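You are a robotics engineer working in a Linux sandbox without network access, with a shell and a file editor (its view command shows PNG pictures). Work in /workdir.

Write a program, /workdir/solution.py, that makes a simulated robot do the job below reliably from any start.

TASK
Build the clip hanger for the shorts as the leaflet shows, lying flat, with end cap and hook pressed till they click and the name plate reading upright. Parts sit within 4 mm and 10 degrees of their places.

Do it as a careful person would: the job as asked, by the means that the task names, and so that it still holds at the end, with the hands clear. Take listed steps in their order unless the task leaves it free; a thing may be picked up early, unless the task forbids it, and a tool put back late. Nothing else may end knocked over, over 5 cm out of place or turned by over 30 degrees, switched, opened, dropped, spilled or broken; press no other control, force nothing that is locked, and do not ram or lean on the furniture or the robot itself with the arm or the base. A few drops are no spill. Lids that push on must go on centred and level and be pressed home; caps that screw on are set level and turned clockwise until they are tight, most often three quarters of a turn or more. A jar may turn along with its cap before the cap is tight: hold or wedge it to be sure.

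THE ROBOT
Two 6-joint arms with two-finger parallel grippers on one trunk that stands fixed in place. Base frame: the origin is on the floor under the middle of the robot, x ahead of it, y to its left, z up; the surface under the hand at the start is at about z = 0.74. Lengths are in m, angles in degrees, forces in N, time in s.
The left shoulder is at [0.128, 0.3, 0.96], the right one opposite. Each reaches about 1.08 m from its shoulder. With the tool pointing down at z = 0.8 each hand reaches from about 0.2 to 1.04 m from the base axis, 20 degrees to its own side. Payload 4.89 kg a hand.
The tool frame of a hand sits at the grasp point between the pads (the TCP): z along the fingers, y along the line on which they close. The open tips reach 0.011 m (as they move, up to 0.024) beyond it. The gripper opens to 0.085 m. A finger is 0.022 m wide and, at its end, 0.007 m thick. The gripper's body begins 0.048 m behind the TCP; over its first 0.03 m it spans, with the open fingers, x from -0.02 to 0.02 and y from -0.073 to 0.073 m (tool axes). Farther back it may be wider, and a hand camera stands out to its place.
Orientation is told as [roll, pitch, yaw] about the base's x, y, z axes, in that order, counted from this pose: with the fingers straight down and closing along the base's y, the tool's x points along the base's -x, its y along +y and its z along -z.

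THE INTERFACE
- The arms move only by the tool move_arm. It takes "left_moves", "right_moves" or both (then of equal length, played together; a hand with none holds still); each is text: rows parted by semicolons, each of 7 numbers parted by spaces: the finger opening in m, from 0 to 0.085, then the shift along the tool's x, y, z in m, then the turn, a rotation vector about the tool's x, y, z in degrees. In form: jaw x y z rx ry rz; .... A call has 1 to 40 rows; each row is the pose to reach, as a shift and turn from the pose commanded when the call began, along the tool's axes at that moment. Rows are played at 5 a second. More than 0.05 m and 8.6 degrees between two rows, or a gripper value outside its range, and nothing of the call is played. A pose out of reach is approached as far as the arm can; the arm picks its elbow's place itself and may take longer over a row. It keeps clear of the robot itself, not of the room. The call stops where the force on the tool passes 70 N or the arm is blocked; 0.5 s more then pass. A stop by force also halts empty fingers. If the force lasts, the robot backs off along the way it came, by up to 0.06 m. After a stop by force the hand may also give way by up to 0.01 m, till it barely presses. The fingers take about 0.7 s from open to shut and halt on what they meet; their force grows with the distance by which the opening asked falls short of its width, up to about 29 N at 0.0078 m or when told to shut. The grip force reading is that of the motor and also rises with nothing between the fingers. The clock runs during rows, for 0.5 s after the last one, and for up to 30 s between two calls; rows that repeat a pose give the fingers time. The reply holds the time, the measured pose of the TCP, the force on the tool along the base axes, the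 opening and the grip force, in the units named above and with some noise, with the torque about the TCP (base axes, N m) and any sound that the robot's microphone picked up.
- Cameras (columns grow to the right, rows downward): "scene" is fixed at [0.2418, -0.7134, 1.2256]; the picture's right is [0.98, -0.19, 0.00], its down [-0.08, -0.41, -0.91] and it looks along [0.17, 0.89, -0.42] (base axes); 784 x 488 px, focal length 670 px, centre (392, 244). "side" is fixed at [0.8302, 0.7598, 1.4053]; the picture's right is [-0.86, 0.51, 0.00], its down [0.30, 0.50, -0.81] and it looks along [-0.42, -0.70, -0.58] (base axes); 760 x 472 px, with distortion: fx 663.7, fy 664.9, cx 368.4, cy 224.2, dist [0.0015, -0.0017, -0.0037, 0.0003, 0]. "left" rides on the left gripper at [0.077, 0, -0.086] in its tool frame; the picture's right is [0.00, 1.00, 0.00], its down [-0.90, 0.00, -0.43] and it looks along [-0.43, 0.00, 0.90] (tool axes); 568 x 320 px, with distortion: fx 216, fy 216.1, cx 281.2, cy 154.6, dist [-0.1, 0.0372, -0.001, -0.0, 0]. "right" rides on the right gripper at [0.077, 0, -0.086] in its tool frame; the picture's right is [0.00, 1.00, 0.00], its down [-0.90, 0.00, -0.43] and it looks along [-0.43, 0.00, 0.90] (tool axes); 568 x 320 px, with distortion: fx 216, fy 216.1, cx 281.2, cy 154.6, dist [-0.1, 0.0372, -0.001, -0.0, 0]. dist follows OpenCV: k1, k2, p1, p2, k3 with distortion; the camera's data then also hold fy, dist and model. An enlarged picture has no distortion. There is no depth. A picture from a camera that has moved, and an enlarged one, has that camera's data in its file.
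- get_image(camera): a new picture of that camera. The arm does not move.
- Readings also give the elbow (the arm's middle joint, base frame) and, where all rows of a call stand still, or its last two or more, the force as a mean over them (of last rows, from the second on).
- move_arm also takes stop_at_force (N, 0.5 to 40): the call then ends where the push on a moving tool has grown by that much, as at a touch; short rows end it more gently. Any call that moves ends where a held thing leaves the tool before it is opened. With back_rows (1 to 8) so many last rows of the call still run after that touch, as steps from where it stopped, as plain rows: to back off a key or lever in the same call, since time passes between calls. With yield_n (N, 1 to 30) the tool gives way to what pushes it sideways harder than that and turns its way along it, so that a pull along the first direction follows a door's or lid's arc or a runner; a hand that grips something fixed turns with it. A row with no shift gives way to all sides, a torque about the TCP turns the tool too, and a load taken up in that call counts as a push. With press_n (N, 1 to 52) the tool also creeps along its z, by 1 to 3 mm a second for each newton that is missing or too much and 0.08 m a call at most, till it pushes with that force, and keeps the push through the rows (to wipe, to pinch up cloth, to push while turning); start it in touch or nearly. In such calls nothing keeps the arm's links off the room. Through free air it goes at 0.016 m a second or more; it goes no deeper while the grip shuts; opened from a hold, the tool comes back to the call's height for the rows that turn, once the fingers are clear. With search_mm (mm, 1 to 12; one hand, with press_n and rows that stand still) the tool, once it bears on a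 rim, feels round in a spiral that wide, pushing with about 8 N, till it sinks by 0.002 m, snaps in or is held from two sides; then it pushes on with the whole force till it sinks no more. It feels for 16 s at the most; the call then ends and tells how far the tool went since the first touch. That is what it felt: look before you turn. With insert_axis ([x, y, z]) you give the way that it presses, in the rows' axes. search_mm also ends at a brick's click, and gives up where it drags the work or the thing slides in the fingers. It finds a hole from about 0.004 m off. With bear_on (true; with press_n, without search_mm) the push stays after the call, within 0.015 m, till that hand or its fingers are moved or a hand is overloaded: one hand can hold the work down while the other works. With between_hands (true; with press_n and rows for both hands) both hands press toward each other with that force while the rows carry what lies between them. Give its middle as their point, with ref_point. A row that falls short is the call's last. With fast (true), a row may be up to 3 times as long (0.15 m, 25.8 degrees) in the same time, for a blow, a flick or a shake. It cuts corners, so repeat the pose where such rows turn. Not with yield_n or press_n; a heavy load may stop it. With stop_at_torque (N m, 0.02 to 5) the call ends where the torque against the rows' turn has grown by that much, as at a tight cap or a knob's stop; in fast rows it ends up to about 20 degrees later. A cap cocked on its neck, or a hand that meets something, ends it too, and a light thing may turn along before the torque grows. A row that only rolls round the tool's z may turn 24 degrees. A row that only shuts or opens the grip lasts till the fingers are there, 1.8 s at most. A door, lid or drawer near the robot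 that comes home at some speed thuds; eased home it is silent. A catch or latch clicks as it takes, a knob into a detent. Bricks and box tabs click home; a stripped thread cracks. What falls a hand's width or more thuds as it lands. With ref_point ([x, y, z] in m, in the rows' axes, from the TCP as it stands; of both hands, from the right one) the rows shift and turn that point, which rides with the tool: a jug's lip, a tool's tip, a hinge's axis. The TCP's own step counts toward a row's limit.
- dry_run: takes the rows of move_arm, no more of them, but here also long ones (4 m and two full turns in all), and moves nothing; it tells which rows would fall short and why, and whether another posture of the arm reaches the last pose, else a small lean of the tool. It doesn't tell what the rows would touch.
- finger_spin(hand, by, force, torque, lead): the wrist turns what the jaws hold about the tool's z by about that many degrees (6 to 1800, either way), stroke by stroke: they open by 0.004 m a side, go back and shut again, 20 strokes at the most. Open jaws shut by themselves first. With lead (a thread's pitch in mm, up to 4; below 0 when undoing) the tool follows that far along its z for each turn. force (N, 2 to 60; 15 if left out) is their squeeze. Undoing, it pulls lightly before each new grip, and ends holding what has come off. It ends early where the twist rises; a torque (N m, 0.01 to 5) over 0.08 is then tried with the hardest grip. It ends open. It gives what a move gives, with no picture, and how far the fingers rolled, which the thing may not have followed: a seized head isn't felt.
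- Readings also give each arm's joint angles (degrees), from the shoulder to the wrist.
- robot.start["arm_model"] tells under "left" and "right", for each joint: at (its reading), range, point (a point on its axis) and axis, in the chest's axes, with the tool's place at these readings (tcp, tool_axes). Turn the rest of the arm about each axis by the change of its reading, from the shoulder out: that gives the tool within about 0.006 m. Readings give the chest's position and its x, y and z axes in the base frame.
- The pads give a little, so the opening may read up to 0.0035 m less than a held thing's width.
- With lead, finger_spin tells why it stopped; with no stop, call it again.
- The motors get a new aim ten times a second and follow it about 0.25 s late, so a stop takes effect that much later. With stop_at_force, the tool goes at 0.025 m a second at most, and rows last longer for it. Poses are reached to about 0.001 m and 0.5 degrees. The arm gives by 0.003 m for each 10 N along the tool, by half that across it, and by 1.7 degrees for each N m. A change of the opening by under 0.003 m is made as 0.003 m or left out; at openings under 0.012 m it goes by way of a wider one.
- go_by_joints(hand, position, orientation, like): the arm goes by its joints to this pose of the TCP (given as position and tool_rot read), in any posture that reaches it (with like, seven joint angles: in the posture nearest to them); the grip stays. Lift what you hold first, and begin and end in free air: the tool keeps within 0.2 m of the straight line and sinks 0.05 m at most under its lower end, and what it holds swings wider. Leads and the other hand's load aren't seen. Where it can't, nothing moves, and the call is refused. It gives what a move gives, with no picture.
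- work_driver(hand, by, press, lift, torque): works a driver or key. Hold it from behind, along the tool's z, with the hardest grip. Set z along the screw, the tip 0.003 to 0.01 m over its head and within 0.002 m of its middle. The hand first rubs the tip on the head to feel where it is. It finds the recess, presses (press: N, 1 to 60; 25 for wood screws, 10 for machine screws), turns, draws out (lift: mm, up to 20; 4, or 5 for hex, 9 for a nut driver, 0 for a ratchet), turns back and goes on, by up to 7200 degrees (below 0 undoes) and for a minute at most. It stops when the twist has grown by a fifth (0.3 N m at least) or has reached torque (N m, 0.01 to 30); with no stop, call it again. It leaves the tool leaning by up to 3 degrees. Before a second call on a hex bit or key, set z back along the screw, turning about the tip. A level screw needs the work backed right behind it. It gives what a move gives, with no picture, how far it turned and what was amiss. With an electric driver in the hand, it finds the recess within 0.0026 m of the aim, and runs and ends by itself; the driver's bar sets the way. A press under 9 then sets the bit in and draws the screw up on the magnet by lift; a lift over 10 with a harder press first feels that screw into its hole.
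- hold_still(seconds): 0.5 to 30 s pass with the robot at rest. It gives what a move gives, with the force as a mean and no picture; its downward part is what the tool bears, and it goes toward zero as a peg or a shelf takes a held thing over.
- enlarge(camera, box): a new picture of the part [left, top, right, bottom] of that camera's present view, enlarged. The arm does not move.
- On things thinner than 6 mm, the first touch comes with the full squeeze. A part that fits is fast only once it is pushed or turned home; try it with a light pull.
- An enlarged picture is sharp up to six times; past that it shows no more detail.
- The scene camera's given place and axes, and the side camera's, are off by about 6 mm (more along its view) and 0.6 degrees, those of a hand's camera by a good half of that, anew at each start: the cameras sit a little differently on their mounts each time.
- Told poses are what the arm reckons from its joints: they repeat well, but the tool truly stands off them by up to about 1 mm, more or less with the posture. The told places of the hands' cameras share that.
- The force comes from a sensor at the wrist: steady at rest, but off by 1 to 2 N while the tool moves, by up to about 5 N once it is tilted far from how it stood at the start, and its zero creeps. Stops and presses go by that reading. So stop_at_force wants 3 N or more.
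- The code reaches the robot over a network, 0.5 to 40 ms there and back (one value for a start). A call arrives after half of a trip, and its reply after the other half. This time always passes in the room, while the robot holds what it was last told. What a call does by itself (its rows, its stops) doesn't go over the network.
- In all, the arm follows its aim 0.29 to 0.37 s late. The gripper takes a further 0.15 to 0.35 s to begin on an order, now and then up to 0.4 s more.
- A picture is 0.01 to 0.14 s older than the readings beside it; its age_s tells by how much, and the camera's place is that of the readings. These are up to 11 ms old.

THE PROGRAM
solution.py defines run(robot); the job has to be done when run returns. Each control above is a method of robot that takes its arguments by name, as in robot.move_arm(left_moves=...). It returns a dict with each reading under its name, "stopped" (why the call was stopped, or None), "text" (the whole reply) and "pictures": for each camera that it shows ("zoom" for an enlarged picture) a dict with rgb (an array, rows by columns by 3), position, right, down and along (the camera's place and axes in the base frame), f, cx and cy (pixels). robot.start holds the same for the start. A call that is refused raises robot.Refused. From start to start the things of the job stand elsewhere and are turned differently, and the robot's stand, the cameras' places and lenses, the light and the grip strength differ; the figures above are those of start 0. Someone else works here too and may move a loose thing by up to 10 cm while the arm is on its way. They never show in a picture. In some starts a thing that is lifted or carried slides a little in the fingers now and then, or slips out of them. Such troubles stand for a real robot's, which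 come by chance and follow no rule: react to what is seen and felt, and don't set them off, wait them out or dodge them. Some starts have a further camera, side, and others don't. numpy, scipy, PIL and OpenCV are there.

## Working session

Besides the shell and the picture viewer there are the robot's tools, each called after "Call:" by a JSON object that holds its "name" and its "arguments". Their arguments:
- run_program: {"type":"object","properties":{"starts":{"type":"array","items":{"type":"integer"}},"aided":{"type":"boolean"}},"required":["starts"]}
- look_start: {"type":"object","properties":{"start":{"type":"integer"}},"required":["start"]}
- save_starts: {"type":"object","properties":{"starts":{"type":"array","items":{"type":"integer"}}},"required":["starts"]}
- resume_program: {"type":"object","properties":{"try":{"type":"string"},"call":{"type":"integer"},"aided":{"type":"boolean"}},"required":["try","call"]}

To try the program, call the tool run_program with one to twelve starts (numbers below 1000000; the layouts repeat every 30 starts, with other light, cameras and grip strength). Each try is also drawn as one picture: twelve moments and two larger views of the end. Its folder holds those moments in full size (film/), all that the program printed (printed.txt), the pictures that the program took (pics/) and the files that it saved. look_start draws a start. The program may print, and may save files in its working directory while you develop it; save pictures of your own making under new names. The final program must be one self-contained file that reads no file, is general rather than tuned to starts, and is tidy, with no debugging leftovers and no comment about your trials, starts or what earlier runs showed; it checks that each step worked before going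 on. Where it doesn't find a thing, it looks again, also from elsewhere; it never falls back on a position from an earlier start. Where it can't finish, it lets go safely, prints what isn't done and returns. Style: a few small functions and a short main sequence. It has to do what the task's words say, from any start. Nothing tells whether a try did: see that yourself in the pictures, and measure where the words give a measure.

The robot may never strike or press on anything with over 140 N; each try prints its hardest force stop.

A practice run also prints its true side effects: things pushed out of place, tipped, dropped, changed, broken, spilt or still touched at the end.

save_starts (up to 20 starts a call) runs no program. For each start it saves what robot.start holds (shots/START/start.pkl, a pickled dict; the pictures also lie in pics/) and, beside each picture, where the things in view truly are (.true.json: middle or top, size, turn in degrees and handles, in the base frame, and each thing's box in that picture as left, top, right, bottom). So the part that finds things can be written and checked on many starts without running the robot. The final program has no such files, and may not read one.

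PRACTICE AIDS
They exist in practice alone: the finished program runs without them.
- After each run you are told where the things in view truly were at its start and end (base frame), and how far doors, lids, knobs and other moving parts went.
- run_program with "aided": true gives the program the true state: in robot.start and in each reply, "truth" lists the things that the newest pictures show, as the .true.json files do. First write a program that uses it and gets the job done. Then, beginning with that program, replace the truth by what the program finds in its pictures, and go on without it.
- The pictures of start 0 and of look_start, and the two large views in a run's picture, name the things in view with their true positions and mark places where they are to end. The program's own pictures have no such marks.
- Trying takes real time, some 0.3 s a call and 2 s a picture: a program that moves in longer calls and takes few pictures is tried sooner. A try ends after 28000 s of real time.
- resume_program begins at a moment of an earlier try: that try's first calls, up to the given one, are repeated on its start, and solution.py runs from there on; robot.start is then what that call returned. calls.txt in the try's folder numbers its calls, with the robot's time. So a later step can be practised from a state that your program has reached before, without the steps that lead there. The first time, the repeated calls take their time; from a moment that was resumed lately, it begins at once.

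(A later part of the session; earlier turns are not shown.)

```bash
cd /workdir; ls; cat mk.sh; wc -l src/*.py; cat src/a_geom.py src/b_view.py
```

```text
cal0_left.npy
cal0_right.npy
clean.py
gcal.py
gcal2.py
lib0.py
meas.py
meas2.py
mk.sh
mont.py
mp.py
old
pics
runs
shots
solution.py
src
start0
t1.py
t10.py
t11.py
t12.py
t13.py
t14.py
t15.py
t16.py
t17.py
t18.py
t19.py
t2.py
t20.py
t21.py
t22.py
t23.py
t24.py
t25.py
t26.py
t27.py
t28.py
t3.py
t4.py
t5.py
t6.py
t7.py
t8.py
t9.py
tl.py
#!/bin/bash
cd /workdir; cat src/a_geom.py src/b_view.py src/c_parts.py src/d_arm.py src/e_job.py > clean.py
if [ "$1" = clean ]; then cp clean.py solution.py; else cat clean.py src/z_debug.py > solution.py; fi
python3 -c "import solution"; wc -l clean.py
  108 src/a_geom.py
   98 src/b_view.py
  160 src/c_parts.py
  174 src/d_arm.py
  397 src/e_job.py
   32 src/t_drop.py
   21 src/t_near.py
   26 src/t_play.py
   13 src/t_reach.py
   31 src/t_rod.py
   20 src/t_tip.py
   81 src/z_debug.py
 1161 total
"""Builds the clip hanger of the leaflet, lying flat on the green mat.

Lengths are in mm and angles in degrees. A pose is a 4 x 4 matrix. The frame's own x points
to the hook and its y to the end cap; every other part is gripped across its own y.
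"""
from collections import Counter
from contextlib import suppress
from dataclasses import dataclass

import cv2
import numpy as np
from scipy.ndimage import gaussian_filter, gaussian_filter1d
from scipy.optimize import least_squares
from scipy.spatial.transform import Rotation

TABLE = 740                     # about where the work surface is
MAT = (210, 340, 6)             # half depth, half width and thickness of the mat
MAT_RGB = np.array([75.0, 115.0, 95.0])
GRID = 20                       # spacing of the lines on the mat
CONTRAST = np.array([[0.3, 1, 0], [0.4, -1, 1], [0.3, 0, -1]])   # brightness and two colour differences
TIP = 24                        # from the TCP to the tips of nearly shut fingers
PAD = 11                        # half the width of a finger
OPEN = 85
CARRY = 30                      # height of the fingertips at which a load clears all on the mat
OUTSIDE, HALFWAY = 325, 121     # how far the rod is short of home before it goes in, and when the grip is changed


class Trouble(Exception):
    """A step did not go as planned."""


# ---------------------------------------------------------------- geometry

def pose(x=0.0, y=0.0, z=0.0, yaw=0.0, pitch=0.0, roll=0.0):
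    matrix = np.eye(4)
    matrix[:3, :3] = Rotation.from_euler("ZYX", [yaw, pitch, roll], degrees=True).as_matrix()
    matrix[:3, 3] = x, y, z
    return matrix


def numbers(matrix):
    """The x, y, z, yaw, pitch and roll of a pose."""
    return np.append(matrix[:3, 3], Rotation.from_matrix(matrix[:3, :3]).as_euler("ZYX", degrees=True))


def inverse(matrix):
    return np.linalg.inv(matrix)


def at(matrix, points):
    """Points given in a pose's own axes, in the outer ones."""
    return np.asarray(points, float) @ matrix[:3, :3].T + matrix[:3, 3]


def wrap(angle, period=360):
    return (angle + period / 2) % period - period / 2


def box(x0, x1, y0, y1):
    """Corners, counterclockwise as in all outlines."""
    return np.array([(x0, y0), (x1, y0), (x1, y1), (x0, y1)], float)


def mirrored(*corners):
    """The outline whose half on the -y side has these corners."""
    return np.array([*corners, *[(x, -y) for x, y in corners[::-1]]], float)


def wire(half, *path):
    """The outline of a band of this half width along a path."""
    path = np.array(path, float)
    steps = np.diff(path, axis=0)
    sides = steps[:, ::-1] * [1, -1] / np.linalg.norm(steps, axis=1)[:, None]
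    mitre = np.vstack([sides[:1], sides]) + np.vstack([sides, sides[-1:]])
    mitre *= 2 * half / (mitre ** 2).sum(axis=1)[:, None]
    return np.vstack([path + mitre, (path - mitre)[::-1]])


def lifted(points, z=0.0):
    return np.insert(np.asarray(points, float), 2, z, axis=-1)


def rim(outline, z=0.0):
    """Points along an outline, about 1 mm apart, and the outward normals there."""
    points, normals = [], []
    for start, end in zip(outline, np.roll(outline, -1, axis=0)):
        length = np.linalg.norm(end - start)
        for share in (np.arange(int(length)) + 0.5) / max(int(length), 1):
            points.append(start + share * (end - start))
            normals.append((end - start)[::-1] * [1, -1] / length)
    return lifted(points, z), lifted(normals)


def raster(middle, half_x, half_y, step):
    """A field of points round a pose: rows run along its x, columns along its y."""
    x, y = np.meshgrid(*(np.arange(-round(h / step), round(h / step) + 1) * step for h in (half_x, half_y)), indexing="ij")
    return at(middle, np.dstack([x, y, 0 * x]))


def room(outlines, points):
    """How far each point lies outside all of the outlines, seen from above; within one, that is below 0."""
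    corner = np.array([-200, -1000])
    free = np.ones((2000, 1600), np.uint8)
    for outline in outlines:
        cv2.fillPoly(free, [np.int32(np.round(outline[:, :2] - corner))], 0)
    x, y = np.moveaxis(np.int32(np.round(np.clip(points[..., :2] - corner, 0, [1599, 1999]))), -1, 0)
    return (cv2.distanceTransform(free, cv2.DIST_L2, 5) - cv2.distanceTransform(1 - free, cv2.DIST_L2, 5))[y, x]


# ---------------------------------------------------------------- pictures

class View:
    """A picture, its colours evened out by the mat's, and its camera as corrected by `mount`."""

    def __init__(self, picture, mount=np.eye(4)):
        rgb = picture["rgb"].astype(np.float32)
        green = (rgb[..., 1] > 1.15 * rgb[..., 0] + 3) & (rgb[..., 1] > rgb[..., 2])
        self.rgb = rgb * (MAT_RGB / np.median(rgb[green], axis=0)).astype(np.float32) if green.mean() > 0.03 else rgb
        self.focal, self.centre = picture["f"], np.array([picture["cx"], picture["cy"]])
        self.told = pose(*1000 * np.array(picture["position"]))
        self.told[:3, :3] = Rotation.from_matrix(np.transpose([picture[k] for k in ("right", "down", "along")])).as_matrix()
        self.correct(mount)

    def correct(self, mount):
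        self.camera = self.told @ mount
        self.eye = self.camera[:3, 3]
        return self

    def pixels(self, points):
        rays = (points - self.eye) @ self.camera[:3, :3]
        return self.centre + self.focal * rays[..., :2] / rays[..., 2:]

    def ground(self, pixels, z):
        rays = lifted((pixels - self.centre) / self.focal, 1) @ self.camera[:3, :3].T
        return self.eye + rays * (z - self.eye[2]) / rays[..., 2:]

    def sample(self, points):
        """Colours at a 2-d field of points; NaN outside the picture."""
        return cv2.remap(self.rgb, self.pixels(points).astype(np.float32), None, cv2.INTER_LINEAR, borderValue=[np.nan] * 3)


def mosaic(views, points):
    """Colours at the points, each from the view that looks most straight down on it."""
    colours = np.array([view.sample(points) for view in views])
    slant = np.array([np.linalg.norm(points - view.eye, axis=-1) for view in views]) + 1e4 * np.isnan(colours[..., 0])
    return np.take_along_axis(colours, slant.argmin(axis=0)[None, ..., None], 0)[0]


def likeness(colours, colour):
    """How well each pixel matches a kind of surface, 0 to 1."""
    r, g, b = np.moveaxis(np.log(colours + 8), -1, 0)

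    def over(value, limit, soft):
        return np.nan_to_num(np.clip((value - limit) / soft + 0.5, 0, 1))

    grey = over(r - g, -0.13, 0.12) * over(b - r, -0.14, 0.08) * over(r - b, -0.25, 0.1)
    washed_out = over(g - b, 0.3, 0.08) * over(r - g, -0.1, 0.1)        # wood so bright that its red is cut off
    return {"mat": over(g - r, 0.13, 0.12) * over(g - b, 0.02, 0.06),
            "wood": np.maximum(over(r - b, 0.42, 0.2), washed_out) * over(g - r, -0.6, 0.1),
            "red": over(r - g, 0.7, 0.2),
            "blue": over(b - g, 0.13, 0.1) * over(b - r, 0.25, 0.1),
            "grey": grey,
            "black": grey * over(-g, -4.65, 0.3),
            "metal": grey * over(g, 4.4, 0.3)}[colour].astype(np.float32)


def grid_lines(view, mat):
    """Pixels on the mat's printed lines: those across its x, and those across its y."""
    middle = view.ground(np.array(view.rgb.shape[1::-1]) / 2, mat[2, 3])
    step = 0.25
    points = raster(pose(*middle, numbers(mat)[3]), 100, 100, step)
    colours = np.nan_to_num(view.sample(points))
    bare = cv2.erode(likeness(cv2.blur(colours, (9, 9)), "mat"), np.ones((21, 21))) > 0.5
    light = np.log(colours.sum(axis=-1) + 10)
    for axis, (image, mask, field) in enumerate([(light, bare, points), (light.T, bare.T, points.swapaxes(0, 1))]):
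        strips = gaussian_filter1d(gaussian_filter1d(image, 8, axis=1)[:, ::16], 2, axis=0)
        flanks = np.maximum(np.roll(strips, 7, axis=0), np.roll(strips, -7, axis=0))
        before, here, after = strips[:-2], strips[1:-1], strips[2:]
        peak = (here > before) & (here >= after) & (mask[:, ::16] & (strips > flanks + 0.02))[1:-1]
        shift = (before - after)[peak] / (before - 2 * here + after)[peak] / 2
        yield view.pixels(field[1:-1, ::16][peak] + np.outer(shift * step, mat[:3, axis]))


def fit_mount(views, mat):
    """The camera's error on its mount and the mat's pose that put all views' lines on one grid, and how nearly."""
    lines = [list(grid_lines(view, mat)) for view in views]

    def across(guess):
        mount, plane = pose(*guess[:6]), mat @ pose(0, 0, *guess[6:8])
        return [np.concatenate([view.correct(mount).ground(seen[axis], plane[2, 3]) - plane[:3, 3]
                                for view, seen in zip(views, lines)]) @ plane[:3, axis] for axis in (0, 1)]

    def phases(guess):
        return np.array([np.exp(2j * np.pi * values / GRID).mean() for values in across(guess)])

    def misfit(guess, scale):
        off = np.concatenate([wrap(values - start, GRID) for values, start in zip(across(guess), guess[8:])])
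        return np.append(scale * np.arctan(off / scale), guess[:8] / [5, 5, 5, 0.5, 0.5, 0.5, 5, 5])

    shifts = [np.array([a, b, 0, 0, 0, 0, 0, 0]) for a in range(-12, 13, 2) for b in range(-12, 13, 2)]
    guess = max(shifts, key=lambda shift: abs(phases(shift)).sum() - shift @ shift / 1000)
    guess = np.append(guess, np.angle(phases(guess)) / (2 * np.pi) * GRID)
    for scale in (3, 1, 0.4):
        guess = least_squares(misfit, guess, args=(scale,)).x
    return pose(*guess[:6]), mat @ pose(0, 0, *guess[6:8]), np.median(abs(misfit(guess, 10)))
```

```bash
cd /workdir; cat src/c_parts.py
```

```text
# ---------------------------------------------------------------- parts

@dataclass(eq=False)
class Part:
    """A part of the hanger. Its origin lies at half its height, on the axis of its hole or pin."""
    name: str
    colour: str
    outline: np.ndarray
    top: float                  # height over the origin at which the outline is seen
    rise: float                 # height of the origin over the mat before it is built in
    seat: np.ndarray            # pose in the frame's axes when the hanger is built
    zone: np.ndarray = None     # what has to be free to fit it, in the frame's axes
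    grip: np.ndarray = None     # pose of the fingertips in the part's axes
    width: float = 16           # opening of the fingers then
    period: float = 360         # turn after which it is the same
    marks: tuple = ()           # what tells its ends apart: where it is light (#), or where it is at all (o)
    place: np.ndarray = None    # pose at which it was last seen
    tipped: bool = False        # whether it then lay on a wrong side
    seated: bool = False

    def footprint(self):
        return at(self.place, lifted(self.outline))

    def overlap(self, outlines):
        """How deep it reaches into any of these outlines, seen from above."""
        return -room(outlines, at(self.place, rim(self.outline)[0])).min()

    def span(self, grip):
        """The opening of the fingers that grip it at this pose in its axes: across it, or end to end."""
        return self.width if abs(grip[1, 1]) > 0.5 else np.ptp(self.outline[:, 0])

    def turns(self, step):
        """The turns to try when looking for it, so fine that its ends move by `step` each time."""
        period = 180 if self.marks else self.period
        return np.linspace(0, period, 4 * int(np.radians(period) * abs(self.outline).max() / step / 4 + 1), endpoint=False)


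def make_parts():
    """The parts in the leaflet's order."""
    frame = mirrored((8, -30), (-16.5, -135), (-50, -135), (-50, -153), (-10, -153), (-3, -151), (1, -146), (50, -30))
    hook = wire(1.9, (-55.3, 0), (5.5, 0), (16.6, -13.7), (27.7, -20.2), (40.6, -20.2), (50.1, -12.1),
                (53.3, 0), (50.1, 12.1), (40.6, 20.2), (27.3, 20.2))
    rod = mirrored((-170.3, -4), (-166.5, -5), (-152.5, -5), (-152.5, -2.1), (164.5, -2.1), (168, -1.3))
    cap = mirrored((-9.5, -7.8), (4.5, -7.8), (9.5, -3.8))
    text = ("      ###  #   #  ###  ####  ##### ###      ",
            "     ## ## #   # ## ## #  ##   #  ## ##     ",
            "     ##    #   # #   # #  ##   #  ##        ",
            "      #### ##### #   # ####    #   ####     ",
            "     #   # #   # ## ## #  #    #  #   #     ",
            "      ###  #   #  ###  #  ##   #   ###      ")
    label = (" " * 44,) * 4 + text + (" " * 44,) * 5
    return [Part("frame", "wood", frame, 7.7, 8, pose()),
            Part("sleeve", "black", box(-111, 111, -8, 8), 7.7, 8, pose(-40, yaw=90),
                 box(-70, -10, -135, 135), pose(z=-5), period=180),
            *[Part(f"{side} clip", "grey", box(-29, 29, -10.8, 10.8), 8, 8, pose(-50, y),
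                   box(-85, -20, y - 32, y + 32), pose(-17, 0, -5), 22, marks=(" ####",))
              for side, y in (("right", -123), ("left", 123))],
            Part("rod", "metal", rod, 1.1, 13, pose(-40, -3.5, yaw=90),
                 box(-68, -12, -520, 170), pose(-47, 0, -5.5), 6, marks=("o" + " " * 17, "o" * 18, "o" + " " * 17)),
            Part("end cap", "black", cap, 0, 6.8, pose(-40, 162.5, yaw=90),
                 box(-68, -12, -205, 205), pose(4, 0, -4.8), 15.5, marks=("ooooo ", *["oooooo"] * 3, "ooooo ")),
            Part("cube", "red", box(-8, 8, -8, 8), 7.7, 8, pose(59.5),
                 box(50, 80, -30, 30), pose(4.5, 0, -5), period=180),
            Part("hook", "metal", hook, 0.9, 10, pose(90),
                 box(-30, 190, -40, 40), pose(-7.8, 0, -4.5, pitch=4), 5),
            Part("name plate", "blue", box(-22, 22, -7.5, 7.5), 5.7, 6, pose(21, z=9, yaw=-90),
                 box(10, 32, -25, 25), pose(), 15, marks=label)]


def stencil(outline, yaw, step):
    """Weights that average over an outline, and weights that average over a border round it."""
    half = int((np.linalg.norm(outline, axis=1).max() + 8) / step)
    corners = at(pose(yaw=yaw), lifted(outline))[:, 1::-1] / step + half
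    fine = cv2.fillPoly(np.zeros((6 * half + 3,) * 2, np.uint8), [np.round(3 * corners + 1).astype(np.int32)], 255)
    inside = cv2.resize(fine, (2 * half + 1,) * 2, interpolation=cv2.INTER_AREA).astype(np.float32)
    gap = cv2.distanceTransform((inside < 64).astype(np.uint8), cv2.DIST_L2, 3) * step
    border = ((gap > 2.5) & (gap < 7)).astype(np.float32)
    return inside / inside.sum(), border / border.sum()


def apart(others, points, gap):
    """Which points lie clear of these parts, leaving aside the frame, since things lie on it."""
    return room([other.footprint() for other in others if other.colour != "wood"], points) > gap


def match(views, part, middle, half, step, turns, others):
    """Score and pose of a part's best match in a level field round a pose, leaving out the other parts."""
    field = raster(middle @ pose(z=part.top), *half, step)
    colours = mosaic(views, field)
    free = apart(others, field, step)
    fit = likeness(colours, part.colour) * free
    clean = 1 - np.maximum(fit, likeness(colours, "grey") * free) - np.isnan(colours[..., 0])
    found = []
    for yaw in turns:
        scores = sum(cv2.filter2D(image, -1, weights, borderType=cv2.BORDER_CONSTANT)
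                     for image, weights in zip((fit, 1.5 * clean), stencil(part.outline, yaw, step))) - 1.5
        found.append((scores.max(), yaw, np.unravel_index(scores.argmax(), scores.shape)))
    score, yaw, cell = max(found)
    return score, right_way(views, part, middle @ pose(*at(inverse(middle), field[cell])[:2], yaw=yaw), others)[0]


def right_way(views, part, place, others):
    """The pose or its reverse, whichever the part's marks agree with, and how well they do."""
    if not part.marks:
        return place, 1
    half = part.outline.max(axis=0)
    field = raster(place @ pose(z=part.top), *half + 1, 0.25)
    colours = mosaic(views, field)
    image = likeness(colours, part.colour) * apart(others, field, 2) if "o" in part.marks[0] else np.nan_to_num(colours)[..., 1]
    marks = np.float32([[sign != " " for sign in row] for row in part.marks[::-1]]).T
    marks = cv2.GaussianBlur(cv2.resize(marks, np.int32(8 * half[::-1]), interpolation=cv2.INTER_NEAREST), (0, 0), 1.5)
    ahead, reverse = (cv2.matchTemplate(image, way, cv2.TM_CCOEFF_NORMED).max() for way in (marks, marks[::-1, ::-1]))
    return (place, ahead) if ahead > reverse else (place @ pose(yaw=180), reverse)


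def hole_axis(view, place):
    """Which axis of the cube its hole runs along: the face at that end is the most uneven."""
    faces = place @ pose(8, pitch=90), place @ pose(0, 8, yaw=90, pitch=90), place @ pose(z=8)
    light = [np.log(view.sample(raster(face, 3, 4.5, 0.25)).sum(axis=-1) + 1) for face in faces]
    return np.argmax([abs(np.diff(gaussian_filter(face, 3), 2)).mean() for face in light])


def edges(view, part, place, reach):
    """Points of a part's outline, where the picture shows its edge beside them, and which way is out."""
    points, normals = rim(part.outline, part.top)
    world, out = at(place, points), normals @ place[:3, :3].T
    sight = (view.eye - world) / (view.eye - world)[:, 2:]
    offsets = np.arange(-reach - 1.5, reach + 1.6, 0.1)
    colours = view.sample(world[:, None] + out[:, None] * offsets[:, None])
    seen = ~np.isnan(colours).any(axis=(1, 2)) & ((sight * out).sum(axis=1) * part.top < 0.5)
    colours = gaussian_filter1d(np.nan_to_num(colours), 1, axis=0)
    blur = max(2.5, 7 * (view.eye[2] - place[2, 3]) / view.focal)
    change = np.linalg.norm(gaussian_filter1d(colours, blur, axis=1, order=1) @ CONTRAST, axis=-1)
    inside = likeness(gaussian_filter1d(colours, blur, axis=1), part.colour)
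    score = change[:, 15:-15] * inside[:, 5:-25] * (1.3 - inside[:, 25:-5])
    found = offsets[15:-15][score.argmax(axis=1)]
    found[score.max(axis=1) < 0.2] = np.nan
    return points[seen], (world + out * found[:, None])[seen], out[seen]


def refine(views, part, place, level=True):
    """Fits a part's outline to the edges in the views. Gives the pose and the share of the outline that fits."""
    spread = np.array([20, 20, 0.001, 20, 0.001, 0.001] if level else [20, 20, 10, 20, 5, np.ptp(part.outline[:, 1]) / 15])
    for reach in (3, 2, 1.5, 1):
        seen = [(view.eye, *edges(view, part, place, reach)) for view in views]

        def misfit(change, scale):
            offs = []
            for eye, points, found, out in seen:
                world = at(place @ pose(*change * spread), points)
                level_with = eye + (world - eye) * (found[:, 2:] - eye[2]) / (world[:, 2:] - eye[2])
                offs.append(np.nan_to_num(((found - level_with) * out).sum(axis=1), nan=reach))
            return np.append(scale * np.arctan(np.concatenate(offs) / scale), 3 * change)

        change = least_squares(misfit, np.zeros(6), args=(reach / 3,)).x
        offs = misfit(change, 10)[:-6]
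        place = place @ pose(*change * spread)
    return place, np.sum(abs(offs) < 0.6) / max(len(offs), 20)
```

```bash
cd /workdir; cat src/d_arm.py
```

```text
# ---------------------------------------------------------------- arms

class Arm:
    """One arm. Its pose is that of the fingertips' middle; unturned, it closes along y, camera toward the robot."""

    def __init__(self, robot, name):
        self.robot, self.name, self.side = robot, name, 1 if name == "left" else -1
        self.reply, self.jaw = robot.start, OPEN
        self.held, self.origin = 0, None        # the width of its load, and the pose at which it took it
        self.pose = self.measured()
        self.lens = robot.start["pictures"][name]
        self.camera = inverse(self.pose) @ View(self.lens).told
        self.shoulder = 1000 * np.add(robot.start["arm_model"][name]["point"][0], robot.start["chest position"])
        self.mount, self.mat = np.eye(4), pose(550, 0, TABLE + MAT[2])

    def read(self, what):
        return np.array(self.reply[f"{self.name}_{what}"], float)

    def measured(self):
        return pose(*1000 * self.read("position"), *self.read("tool_rot")[::-1]) @ pose(z=-TIP)

    def opening(self):
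        return 1000 * float(self.read("width"))

    def wrist(self, place):
        """How far the last joint stands from the middle of its range at this pose."""
        x, y, _ = place[:3, 3] - self.shoulder
        return wrap(numbers(place)[3] - np.degrees(np.arctan2(y, x) + self.side * np.arcsin(min(1, 134 / np.hypot(x, y)))))

    def path(self, goal, step):
        """Poses along the straight way to a pose, turning the way round that the wrist can."""
        start, way = numbers(self.pose), numbers(goal) - numbers(self.pose)
        turn = self.wrist(goal) - self.wrist(self.pose)
        way[3] = turn + wrap(way[3] - turn)
        count = int(np.ceil(max(np.linalg.norm(way[:3]) / step, np.linalg.norm(way[3:]) / 7, 1)))
        return [pose(*start + way * k / count) for k in range(1, count + 1)]

    def rows(self, path):
        tool, rows = pose(z=TIP, pitch=180), []
        for place in path:
            change = inverse(self.pose @ tool) @ place @ tool
            values = [self.jaw / 1000, *change[:3, 3] / 1000, *Rotation.from_matrix(change[:3, :3]).as_rotvec(degrees=True)]
            rows.append(" ".join(f"{value:.5f}" for value in values))
        return {f"{self.name}_moves": ";".join(rows)}

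    def can(self, goal):
        return "fall short" not in self.robot.dry_run(**self.rows(self.path(goal, 40)[::-4][::-1]))["text"]

    def move(self, goal, jaw=None, step=40, rest=1, loaded=False, **options):
        """Goes straight to a pose. Tells why the call was stopped, if it was."""
        self.jaw = self.jaw if jaw is None else jaw
        path = self.path(goal, min(step, 20) if self.held else step) + [goal] * rest
        while path:
            now, path = path[:40], path[40:]
            self.reply = self.robot.move_arm(**self.rows(now), **options)
            self.follow(now[-1], loaded or path)
            if self.opening() < self.held - 2.5:
                self.held = 0
                raise Trouble(f"the {self.name} hand lost its load")
            if self.reply["stopped"]:
                return self.reply["stopped"]
        return None

    def follow(self, commanded, strained):
        """Keeps track of the commanded pose, from which the next rows count, by blending the readings in."""
        error = numbers(inverse(commanded) @ self.measured())
        trust = 1 if self.reply["stopped"] else 0 if strained else 1 if np.linalg.norm(error) > 2 else 0.3
        self.pose = commanded @ pose(*trust * error)

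    def reach(self, goal, slack=8, **options):
        """A move through free air, which has to arrive."""
        stopped = self.move(goal, **options)
        if np.linalg.norm((self.pose - goal)[:3, 3]) > (1 if stopped else slack):
            raise Trouble(f"the {self.name} hand did not get where it should: {stopped or 'out of reach'}")

    def above(self, place, height=CARRY):
        """A pose, raised where it is lower than this over the mat."""
        return pose(z=max(0, self.mat[2, 3] + height - place[2, 3])) @ place

    def rise(self):
        if self.above(self.pose)[2, 3] > self.pose[2, 3] + 2:
            self.reach(self.above(self.pose), step=15, rest=0)

    def travel(self, goal, **options):
        """Rises clear of all on the mat, and goes to a pose or as near over it as stays clear."""
        self.rise()
        self.reach(self.above(goal), **options)

    def lower(self, goal, **options):
        """Goes to a pose on the mat from above, feeling for anything in the way."""
        self.travel(goal, **options)
        self.reach(goal, slack=3, step=5, stop_at_force=5)

    def grasp(self, hand, width):
        """Grips something of about this width at a pose, or as near over it as the fingertips get."""
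        self.travel(hand, jaw=width + (10 if width > 10 else 16))
        touched = self.move(hand, step=5, stop_at_force=5)
        self.move(self.pose if touched else hand, jaw=0, rest=3)
        if not 0.55 * width < self.opening() < 1.2 * width + 2:
            self.release()
            raise Trouble(f"the {self.name} hand missed its grip")
        self.held = self.opening()

    def release(self):
        self.held = 0
        self.move(self.pose, jaw=min(OPEN, self.opening() + 10), rest=2)
        self.rise()

    def put_down(self, hand):
        """Lowers the load to about this pose of the hand, till it bears on something, and lets go."""
        self.move(pose(z=-0.5) @ hand, step=3, stop_at_force=4)
        self.release()

    def withdraw(self):
        """Puts any load back where it came from, and takes the hand off the work."""
        if self.held:
            with suppress(Trouble):
                self.lower(pose(z=8) @ self.origin)
                self.put_down(self.origin)
        if self.jaw == 0 and self.opening() > 2:
            self.release()
        self.stand_by()

    def stand_by(self):
        home = pose(420, self.side * 500, 1000)
        if np.linalg.norm(self.pose - home) > 5:
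            self.travel(home, jaw=OPEN)

    def picture(self, points):
        """An enlarged picture of these points. The camera's place is reckoned from the hand's, so the two agree."""
        size = np.array(self.lens["rgb"].shape[1::-1])
        lens = np.array([[self.lens["f"], 0, self.lens["cx"]], [0, self.lens["f"], self.lens["cy"]], [0, 0, 1]])
        rays = at(inverse(self.pose @ self.camera @ self.mount), points)
        pixels = cv2.projectPoints(rays, np.zeros(3), np.zeros(3), lens, np.array(self.lens.get("dist", np.zeros(5))))[0][:, 0]
        corners = [*np.clip(pixels.min(axis=0), 0, size - 40), *np.clip(pixels.max(axis=0), 40, size)]
        zoom = self.robot.enlarge(camera=self.name, box=[int(c) for c in corners])["pictures"]["zoom"]
        return View({**zoom, "position": (self.measured() @ self.camera)[:3, 3] / 1000}, self.mount)

    def look(self, spot, half, eye):
        """A picture of a field round a pose, from a point in that pose's axes, or higher where the leaflet is near."""
        near_leaflet = max(0, at(inverse(self.mat) @ spot, eye)[0] - 0.7 * MAT[0])
        eye = np.add(eye, [0, 0, max(0, 1.5 * near_leaflet + 150 - eye[2])])
        hand = spot @ pose(pitch=11 + np.degrees(np.arctan2(eye[0], eye[2])))
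        hand[:3, 3] += at(spot, eye) - (hand @ self.camera)[:3, 3]
        self.rise()
        if self.move(self.above(hand), jaw=OPEN, rest=2):
            raise Trouble(f"the {self.name} hand was stopped on its way to look")
        return self.picture(at(spot, lifted(box(-half[0], half[0], -half[1], half[1]))))

    def find_mat(self):
        """Finds the mat roughly, from high above."""
        points = raster(self.mat, 400, 600, 4)
        for x in (420, 500, 340):
            self.reach(pose(x, 0, 1080), rest=2)
            green = likeness(self.picture(points[::100, ::150].reshape(-1, 3)).sample(points), "mat") > 0.5
            x, y, z = points[cv2.morphologyEx(np.uint8(green), cv2.MORPH_OPEN, np.ones((3, 3))) > 0].T
            if len(x) > MAT[0] * MAT[1] / 10:
                return pose(x.max() - MAT[0], (y.min() + y.max()) / 2, z[0])
        raise Trouble("the mat is not in sight")

    def calibrate(self, mat):
        """Finds how the camera sits on the hand, and the mat's height, from views of the mat's grid."""
        self.mat = mat
        for shift in (0, -40, 40):
            views = [self.look(mat @ pose(x + shift, self.side * y, yaw=self.side * yaw), (0.38 * eye[2], 0.8 * eye[2]), eye)
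                     for x, y, yaw, eye in ((0, 220, 0, (-50, 0, 260)), (80, 200, 0, (20, 0, 170)), (90, -20, 0, (-85, 0, 160)),
                                            (70, 120, 30, (-30, 0, 160)), (70, 120, -50, (-30, 0, 160)), (70, 120, -120, (-30, 0, 160)))]
            mount, plane, error = fit_mount(views, mat)
            if error < 0.4:
                self.mount, self.mat = mount, plane
                return
        raise Trouble(f"the {self.name} camera could not be set by the mat's grid")
```

```bash
cd /workdir; cat src/e_job.py
```

```text
# ---------------------------------------------------------------- the work place

class Bench:
    """The two arms, and what they know of the parts."""

    def __init__(self, robot):
        self.arms = self.left, self.right = Arm(robot, "left"), Arm(robot, "right")
        self.troubles = Trouble, robot.Refused
        self.parts = make_parts()
        self.frame = self.parts[0]
        self.frame.seated = True
        self.rests = []         # outlines of the blocks under the rod and the hook
        self.threaded = False   # whether the rod was let go of in the frame

    def named(self, name):
        return next(part for part in self.parts if part.name == name)

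    def loose(self):
        return [part for part in self.parts if not part.seated]

    def others(self, part):
        return [other for other in self.parts if other is not part and other.place is not None]

    def obstacles(self, part):
        return [other.footprint() for other in self.others(part)] + self.rests * (part.colour != "metal")

    def seat(self, part):
        return self.frame.place @ part.seat

    def zone(self, part):
        return at(self.frame.place, lifted(part.zone))

    def settle(self, part, place):
        """Notes where a part is; what is built in goes with the frame."""
        part.place = place
        for other in self.parts[1:] if part is self.frame else ():
            if other.seated:
                other.place = self.seat(other)

    def alone(self, arm):
        """Gives an arm the whole mat to itself."""
        (self.left if arm is self.right else self.right).stand_by()
        return arm

    def nearest(self, part):
        """Both arms, that on the part's side first."""
        return self.arms if part.place[1, 3] > self.right.mat[1, 3] + 80 else self.arms[::-1]

    def clear(self):
        """Takes both hands off the work, an empty one first."""
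        for arm in sorted(self.arms, key=lambda arm: arm.held):
            with suppress(*self.troubles):
                arm.withdraw()


def survey(bench, shift):
    """Looks over the whole mat for the frame and all that is not built in."""
    views = [bench.alone(arm).look(arm.mat @ pose(x + shift, arm.side * 190 - shift), (135, 280), (-60, 0, 330))
             for arm in bench.arms for x in (-115, 115)]
    last = {part: part.place for part in bench.loose() if part.place is not None}
    for part in last:
        part.place = None
    for part in [bench.frame, *sorted(bench.loose(), key=lambda part: -np.ptp(part.outline))]:
        field = bench.right.mat @ pose(6, 0, part.rise)
        score, place = match(views, part, field, (254, 460), 2, part.turns(4), bench.others(part))
        if part in last and np.linalg.norm((place - last[part])[:2, 3]) > np.ptp(part.outline):     # moved, or a likeness?
            there = match(views, part, last[part], abs(part.outline).max(axis=0) + 12, 2, [0], bench.others(part))
            place = there[1] if there[0] > max(score - 0.2, 0.5) else place
        bench.settle(part, place)
    right, left = bench.named("right clip"), bench.named("left clip")
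    if not right.seated and not left.seated and right.place[1, 3] > left.place[1, 3]:
        right.place, left.place = left.place, right.place
    if not bench.rests:
        bench.rests = [at(bench.named(name).place, lifted(box(x - 8, x + 8, -half, half)))
                       for name, x, half in (("rod", 90, 14), ("rod", -100, 14), ("hook", -45, 13), ("hook", 31, 33))]


def find(bench, arm, part):
    """Measures a part from close by. Wire, which may lie on its rests or off them, is seen from two sides."""
    on_top = room(bench.obstacles(part), part.place[:3, 3]) < 0
    rise = part.seat[2, 3] + bench.frame.rise if part.seated else part.rise + 2 * bench.frame.rise * on_top
    spot = pose(*part.place[:2, 3], arm.mat[2, 3] + rise)
    half = abs(part.footprint() - spot[:3, 3]).max(axis=0)[:2] + 22
    height = max(150, half[0] / 0.38, half[1] / 1.05)
    sides = (0.3, -0.3) if part.colour == "metal" else (0,)
    views = [bench.alone(arm).look(spot, half, height * (part.place[:3, 1] * side + [0, 0, 1])) for side in sides]
    large = np.ptp(part.outline) > 100
    turns = numbers(part.place)[3] + np.arange(-10, 10.1, 1) if large else part.turns(1.5)
    score, place = match(views, part, spot, half, 1 if large else 0.5, turns, bench.others(part))
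    place, share = refine(views, part, place)
    if part.colour == "metal":
        leaning, better = refine(views, part, place, level=False)
        if abs(at(leaning, lifted(part.outline))[:, 2] - spot[2, 3]).max() > 2.5:
            place, share = leaning, better
    place, agreement = right_way(views, part, place, bench.others(part))
    part.tipped = agreement < 0.35 if part.name == "name plate" else "clip" in part.name and max(score, share) < 0.75
    plain = score > 0.25 and share > 0.5 and not part.tipped
    askew = score > 0.35 and not part.seated and np.linalg.norm((place - spot)[:3, 3]) < 15
    if not plain and not askew:
        raise Trouble(f"the {part.name} is not where it was")
    if part.name == "cube":
        place = max((place @ pose(yaw=yaw) for yaw in (0, 90, 180, 270)),
                    key=lambda turned: room(bench.obstacles(part), at(turned, [(20, 8, 0), (8, 20, 0)])).min())
        sideways = spot @ pose(yaw=90 * arm.side)
        axis = hole_axis(arm.look(sideways, half, at(inverse(sideways) @ place, [70, 70, 150])), place)
        place, part.tipped = place @ pose(yaw=90 * axis), axis == 2
    bench.settle(part, place)


def check(bench, arm, part, slack):
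    """Makes sure by a picture that a part lies in its seat, above all in line with the rod; else it counts as loose."""
    part.place, part.seated = bench.seat(part), True
    try:
        find(bench, arm, part)
        x, y, _, yaw = (numbers(inverse(bench.frame.place) @ part.place) - numbers(part.seat))[:4]
        swing = abs(np.radians(wrap(yaw, part.period))) * abs(part.outline).max()
        if np.hypot(x, y / 2) + swing > slack or part.tipped:
            raise Trouble(f"the {part.name} is off its place")
    except bench.troubles:
        part.seated = False
        raise


def shortfall(bench):
    """How far the rod is short of home, by how far its wire reaches from the frame's hole; OUTSIDE if it isn't in it."""
    view = bench.right.look(bench.frame.place @ pose(-40, -250), (25, 250), (0, 0, 230))
    metal = likeness(view.sample(raster(bench.frame.place @ pose(-40, -328, yaw=-90), 175, 12, 1)), "metal")
    reach = np.argmax(np.cumsum(metal[:, 10:15].max(axis=1) - metal[:, [0, -1]].min(axis=1) - 0.5))
    return reach - 16 if 8 < reach < OUTSIDE + 5 else OUTSIDE


# ---------------------------------------------------------------- handling

def best_grip(bench, arm, part, grips, goal):
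    """Of these grips and their reverses, the one in reach that leaves fingers and wrist most room, and how much."""
    grips = [grip @ pose(yaw=flip) for grip in grips for flip in (0, 180)]
    fingers = [[(x, side * (part.span(grip) / 2 + y), 0) for x in range(-PAD, PAD + 1, 2) for y in (4, 9, 14) for side in (-1, 1)]
               for grip in grips]
    gaps = room(bench.obstacles(part), np.array([at(part.place @ grip, points) for grip, points in zip(grips, fingers)]))
    spare = np.array([170 - max(abs(arm.wrist(place @ grip)) for place in (part.place, goal)) for grip in grips])
    merits = np.minimum(gaps.min(axis=1), spare / 10).clip(max=3)
    for n in np.argsort(-merits, kind="stable"):
        if spare[n] > 0 and arm.can(part.place @ grips[n]):
            return grips[n], merits[n]
    return None, 0


def take(arm, part, grip):
    """Grips a part where it was last seen. Gives the hand's pose in the part's axes."""
    arm.grasp(part.place @ grip, part.span(grip))
    arm.origin = arm.pose
    x, _, z = at(inverse(part.place @ grip), arm.measured()[:3, 3])
    return grip @ pose(x, 0, z)


def fetch(bench, arm, part):
    """Takes a part as it has to be held for its seat, first laying it elsewhere where that can't be done."""
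    for _ in range(5):
        find(bench, arm, part)
        grip, merit = best_grip(bench, arm, part, [part.grip], bench.seat(part))
        leaning = part.colour != "metal" and part.overlap(bench.obstacles(part)) > 3
        if merit > 0 and not part.tipped and not leaning:
            return take(arm, part, grip)
        lay_aside(bench, part)
    raise Trouble(f"the {part.name} does not lie as it has to be taken")


def free_spot(bench, part):
    """The nearest pose on the mat at which a part and the fingers round it are in reach and in the way of nothing."""
    spots = raster(bench.right.mat, MAT[0] - 50, MAT[1] - 40, 10).reshape(-1, 3)
    half = abs(part.outline).max(axis=0) + [5, 20]
    cramped = [box(0, 270, -190, 300) * [1, arm.side] + arm.shoulder[:2] for arm in bench.arms]
    taken = bench.obstacles(part) + [bench.zone(other) for other in bench.loose()] + cramped
    gaps = room(taken, spots[:, None] + raster(pose(yaw=90), *half, 5).reshape(-1, 3)).min(axis=1)
    return spots[np.argmax(50 * np.minimum(gaps, 15) - np.linalg.norm(spots - part.place[:3, 3], axis=1))][:2]


def lay_aside(bench, part):
    """Lays a part on a free spot with an arm that can take it, and rolls it over on the way if it has tipped."""
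    size = abs(part.outline).max()
    along = sorted(np.linspace(-1, 1, 15) * min(size, 105), key=lambda x: abs(x - part.grip[0, 3]))
    grips = [pose(x, y, 3 - part.rise) for x in along for y in (0, -3, 3)
             if cv2.pointPolygonTest(np.float32(part.outline), (x, 0), True) > -1]
    grips += [nudge @ pose(z=3 - part.rise, yaw=90) for nudge in pattern(y=5, yaw=12) if size < 30]
    for arm in bench.nearest(part):
        find(bench, arm, part)
        way = 1 if part.place[1, 0] > 0 else -1
        spot = pose(*free_spot(bench, part), arm.mat[2, 3] + part.rise, 90 * way)
        grip, _ = best_grip(bench, arm, part, [pose(z=2, yaw=90, pitch=35 * way)] * bool(part.tipped) + grips, spot)
        if grip is not None:
            hand = spot @ take(arm, part, grip) @ pose(pitch=-2 * numbers(grip)[4])
            for place in (arm.pose, hand):
                arm.reach(pose(z=CARRY) @ place)
            arm.put_down(hand)
            return bench.settle(part, spot)
    raise Trouble(f"neither hand can take the {part.name}")


def make_room(bench, part):
    """Lays aside the loose parts that are in the way of fitting this one."""
    for other in bench.loose():
        if other is not part and other.overlap([bench.zone(part)]) > 0:
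            lay_aside(bench, other)


def pattern(**steps):
    """Nudges that try no change of pose, then steps either way in two of its numbers."""
    counts = sorted(((a, b) for a in range(-2, 3) for b in range(-2, 3) if a * a + b * b <= 5), key=np.linalg.norm)
    return [pose(**{name: step * n for (name, step), n in zip(steps.items(), count)}) for count in counts]


def feel_in(arm, start, goal, nudges):
    """Moves the load from one pose of the hand to another; where it meets an edge, backs off and tries beside it."""
    way = (goal - start)[:3, 3] / np.linalg.norm((goal - start)[:3, 3])
    for nudge in nudges:
        short = max(0, (goal - arm.pose)[:3, 3] @ way)
        arm.reach(pose(*-short * way) @ goal @ nudge)
        if not arm.move(goal @ nudge, step=5, stop_at_force=5):
            return nudge
        arm.reach(pose(*-3 * way) @ arm.pose)
    arm.reach(start, step=10)
    raise Trouble("the part does not go in")


def press(arm, start, goal):
    """Feels the load onto its hole or pin, and presses it on till it clicks."""
    way = (goal - start)[:3, 3] / np.linalg.norm((goal - start)[:3, 3])
    goal = goal @ feel_in(arm, start, pose(*-5 * way) @ goal, pattern(y=1.5, z=1.5))
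    for depth in range(-2, 36, 2):
        stopped = arm.move(pose(*depth * way) @ goal, step=2, loaded=True)
        if "snap" in arm.reply.get("heard", ""):
            return arm.move(pose(*2 * way) @ goal, step=2, loaded=True)
        if stopped or abs(arm.read("force") @ way) > 32:
            break
    arm.move(start, step=2, loaded=True)
    raise Trouble("the part did not click")


# ---------------------------------------------------------------- the leaflet's steps

def set_in(bench, part):
    """Sets the sleeve, a clip, the cube or the name plate down in its seat; from right beside it, slides it there."""
    arm = bench.nearest(part)[0]
    find(bench, arm, bench.frame)
    hand = bench.seat(part) @ fetch(bench, arm, part)
    if np.linalg.norm(numbers(inverse(arm.pose) @ hand)) < 8:
        arm.move(pose(z=1) @ hand, step=2, stop_at_force=5)
    else:
        arm.travel(pose(z=15) @ hand, rest=2)
        early = 1.5 if part.seat[2, 3] else 7
        hand = hand @ feel_in(arm, arm.pose, pose(z=early) @ hand, pattern(x=0.8, y=0.8))
    arm.put_down(hand)
    check(bench, arm, part, 1.6)


def hold_down(bench):
    """The left fingers press the frame's left end to the mat."""
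    bench.left.lower(bench.frame.place @ pose(-20, 144, 11), jaw=0, rest=3)
    bench.left.move(bench.left.pose, press_n=12, bear_on=True, rest=5)


def rod_at(bench, short):
    """The rod's pose this far short of home, a little high so that its head clears the mat."""
    return bench.seat(bench.named("rod")) @ pose(-short, z=1.2)


def start_rod(bench, rod):
    """Takes the rod by its middle, and feels it in halfway."""
    arm = bench.right
    for part in bench.parts[1:4]:
        check(bench, arm, part, 2.2)
    middle = fetch(bench, arm, rod)
    start = pose(z=-1.2) @ rod_at(bench, OUTSIDE) @ middle
    arm.travel(start)
    hold_down(bench)
    arm.lower(start, rest=2)
    try:
        feel_in(arm, start, rod_at(bench, HALFWAY) @ middle, pattern(yaw=0.5, pitch=0.5))
        arm.release()
    finally:
        bench.threaded = not arm.held


def draw_out(bench, rod, short):
    """Draws the rod out of the frame by its middle, to be laid on a free spot and started anew."""
    arm = bench.right
    arm.grasp(pose(z=-3) @ rod_at(bench, short) @ rod.grip, rod.width)
    arm.reach(rod_at(bench, OUTSIDE) @ rod.grip, step=10)
    bench.threaded, rod.place = False, bench.seat(rod)
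    rod.place = pose(*free_spot(bench, rod), arm.mat[2, 3] + rod.rise, 90)
    arm.origin = pose(z=-6) @ rod.place @ rod.grip
    raise Trouble("the rod does not go on from where it is")


def push_rod(bench, rod, short):
    """Pushes the rod home by its head, unless that hangs over the mat's edge or the rod sticks."""
    arm, head = bench.right, pose(-163.5, 0, -5.5)
    if short > MAT[1] - 180:
        draw_out(bench, rod, short)
    arm.grasp(pose(z=-1.2) @ rod_at(bench, short) @ head, 14)
    short = max(short, HALFWAY)
    try:
        nudge = feel_in(arm, rod_at(bench, short) @ head, rod_at(bench, 4) @ head, pattern(yaw=0.35, pitch=0.35))
    except Trouble:
        if arm.held:
            arm.release()
            draw_out(bench, rod, short)
        raise
    arm.move(rod_at(bench, -2) @ head @ nudge, step=2, stop_at_force=4)
    arm.release()


def thread(bench, rod):
    """Slides the rod in from the right, or on from where it was left, while the left hand holds the frame down."""
    find(bench, bench.right, bench.frame)
    short = shortfall(bench) if bench.threaded else OUTSIDE
    bench.threaded = short < OUTSIDE
    if bench.threaded:
        hold_down(bench)
    else:
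        start_rod(bench, rod)
    push_rod(bench, rod, HALFWAY if short == OUTSIDE else short)
    bench.left.rise()
    if shortfall(bench) > 7:
        raise Trouble("the rod is not home")
    rod.seated = True


def press_cap(bench, cap):
    """Presses the end cap on while the right fingers stand behind the rod's head."""
    arm, helper = bench.left, bench.right
    find(bench, arm, bench.frame)
    grip = fetch(bench, arm, cap)
    start = bench.seat(cap) @ pose(17) @ grip
    arm.travel(start)
    helper.lower(bench.frame.place @ pose(-40, -193, -5.5, 90), jaw=0, rest=3)
    helper.move(bench.frame.place @ pose(-40, -183, -5.5, 90), step=2, stop_at_force=5)
    arm.lower(start, rest=2)
    press(arm, start, bench.seat(cap) @ grip)
    cap.seated = True
    arm.release()
    helper.reach(helper.pose @ pose(-3))
    helper.rise()


def press_hook(bench, hook):
    """Presses the hook in through the cube while the right fingers back the frame from inside, the hands leaning apart."""
    arm, helper = bench.left, bench.right
    find(bench, arm, bench.frame)
    check(bench, arm, bench.named("cube"), 2.2)
    grip = fetch(bench, arm, hook)
    start = bench.seat(hook) @ pose(37) @ grip
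    beside, against = (bench.frame.place @ pose(x, 0, -1.2, pitch=-35) for x in (-6, -1.5))
    arm.travel(start)
    helper.lower(beside, jaw=35)
    helper.move(against, step=2, stop_at_force=5)
    arm.lower(start, rest=2)
    press(arm, start, bench.seat(hook) @ grip)
    hook.seated = True
    arm.release()
    helper.reach(beside)
    helper.rise()


def build(bench):
    """Fits part after part. After trouble it puts back what it holds, looks again and goes on from what it sees."""
    steps = {"rod": thread, "end cap": press_cap, "hook": press_hook}
    failures = Counter()
    while bench.loose() and max(failures.values(), default=0) < 9:
        try:
            survey(bench, 25 * (sum(failures.values()) % 3))
            for part in bench.loose():
                make_room(bench, part)
                steps.get(part.name, set_in)(bench, part)
        except bench.troubles as trouble:
            print(f"Looking again: {trouble}")
            bench.clear()
            due = bench.loose()[0]
            failures[due] += 1
            if failures[due] % 3 == 0 and not bench.threaded:
                for part in bench.parts[1:]:        # what only lies in the frame may be in the way: set it in anew
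                    part.seated = False


def run(robot):
    bench = Bench(robot)
    try:
        mat = bench.alone(bench.right).find_mat()
        for arm in bench.arms:
            bench.alone(arm).calibrate(mat)
        build(bench)
    except bench.troubles as trouble:
        print(f"Stopped: {trouble}")
    bench.clear()
    missing = ", ".join(part.name for part in bench.loose())
    print(f"Not fitted: {missing}" if missing else "The hanger is built.")
```

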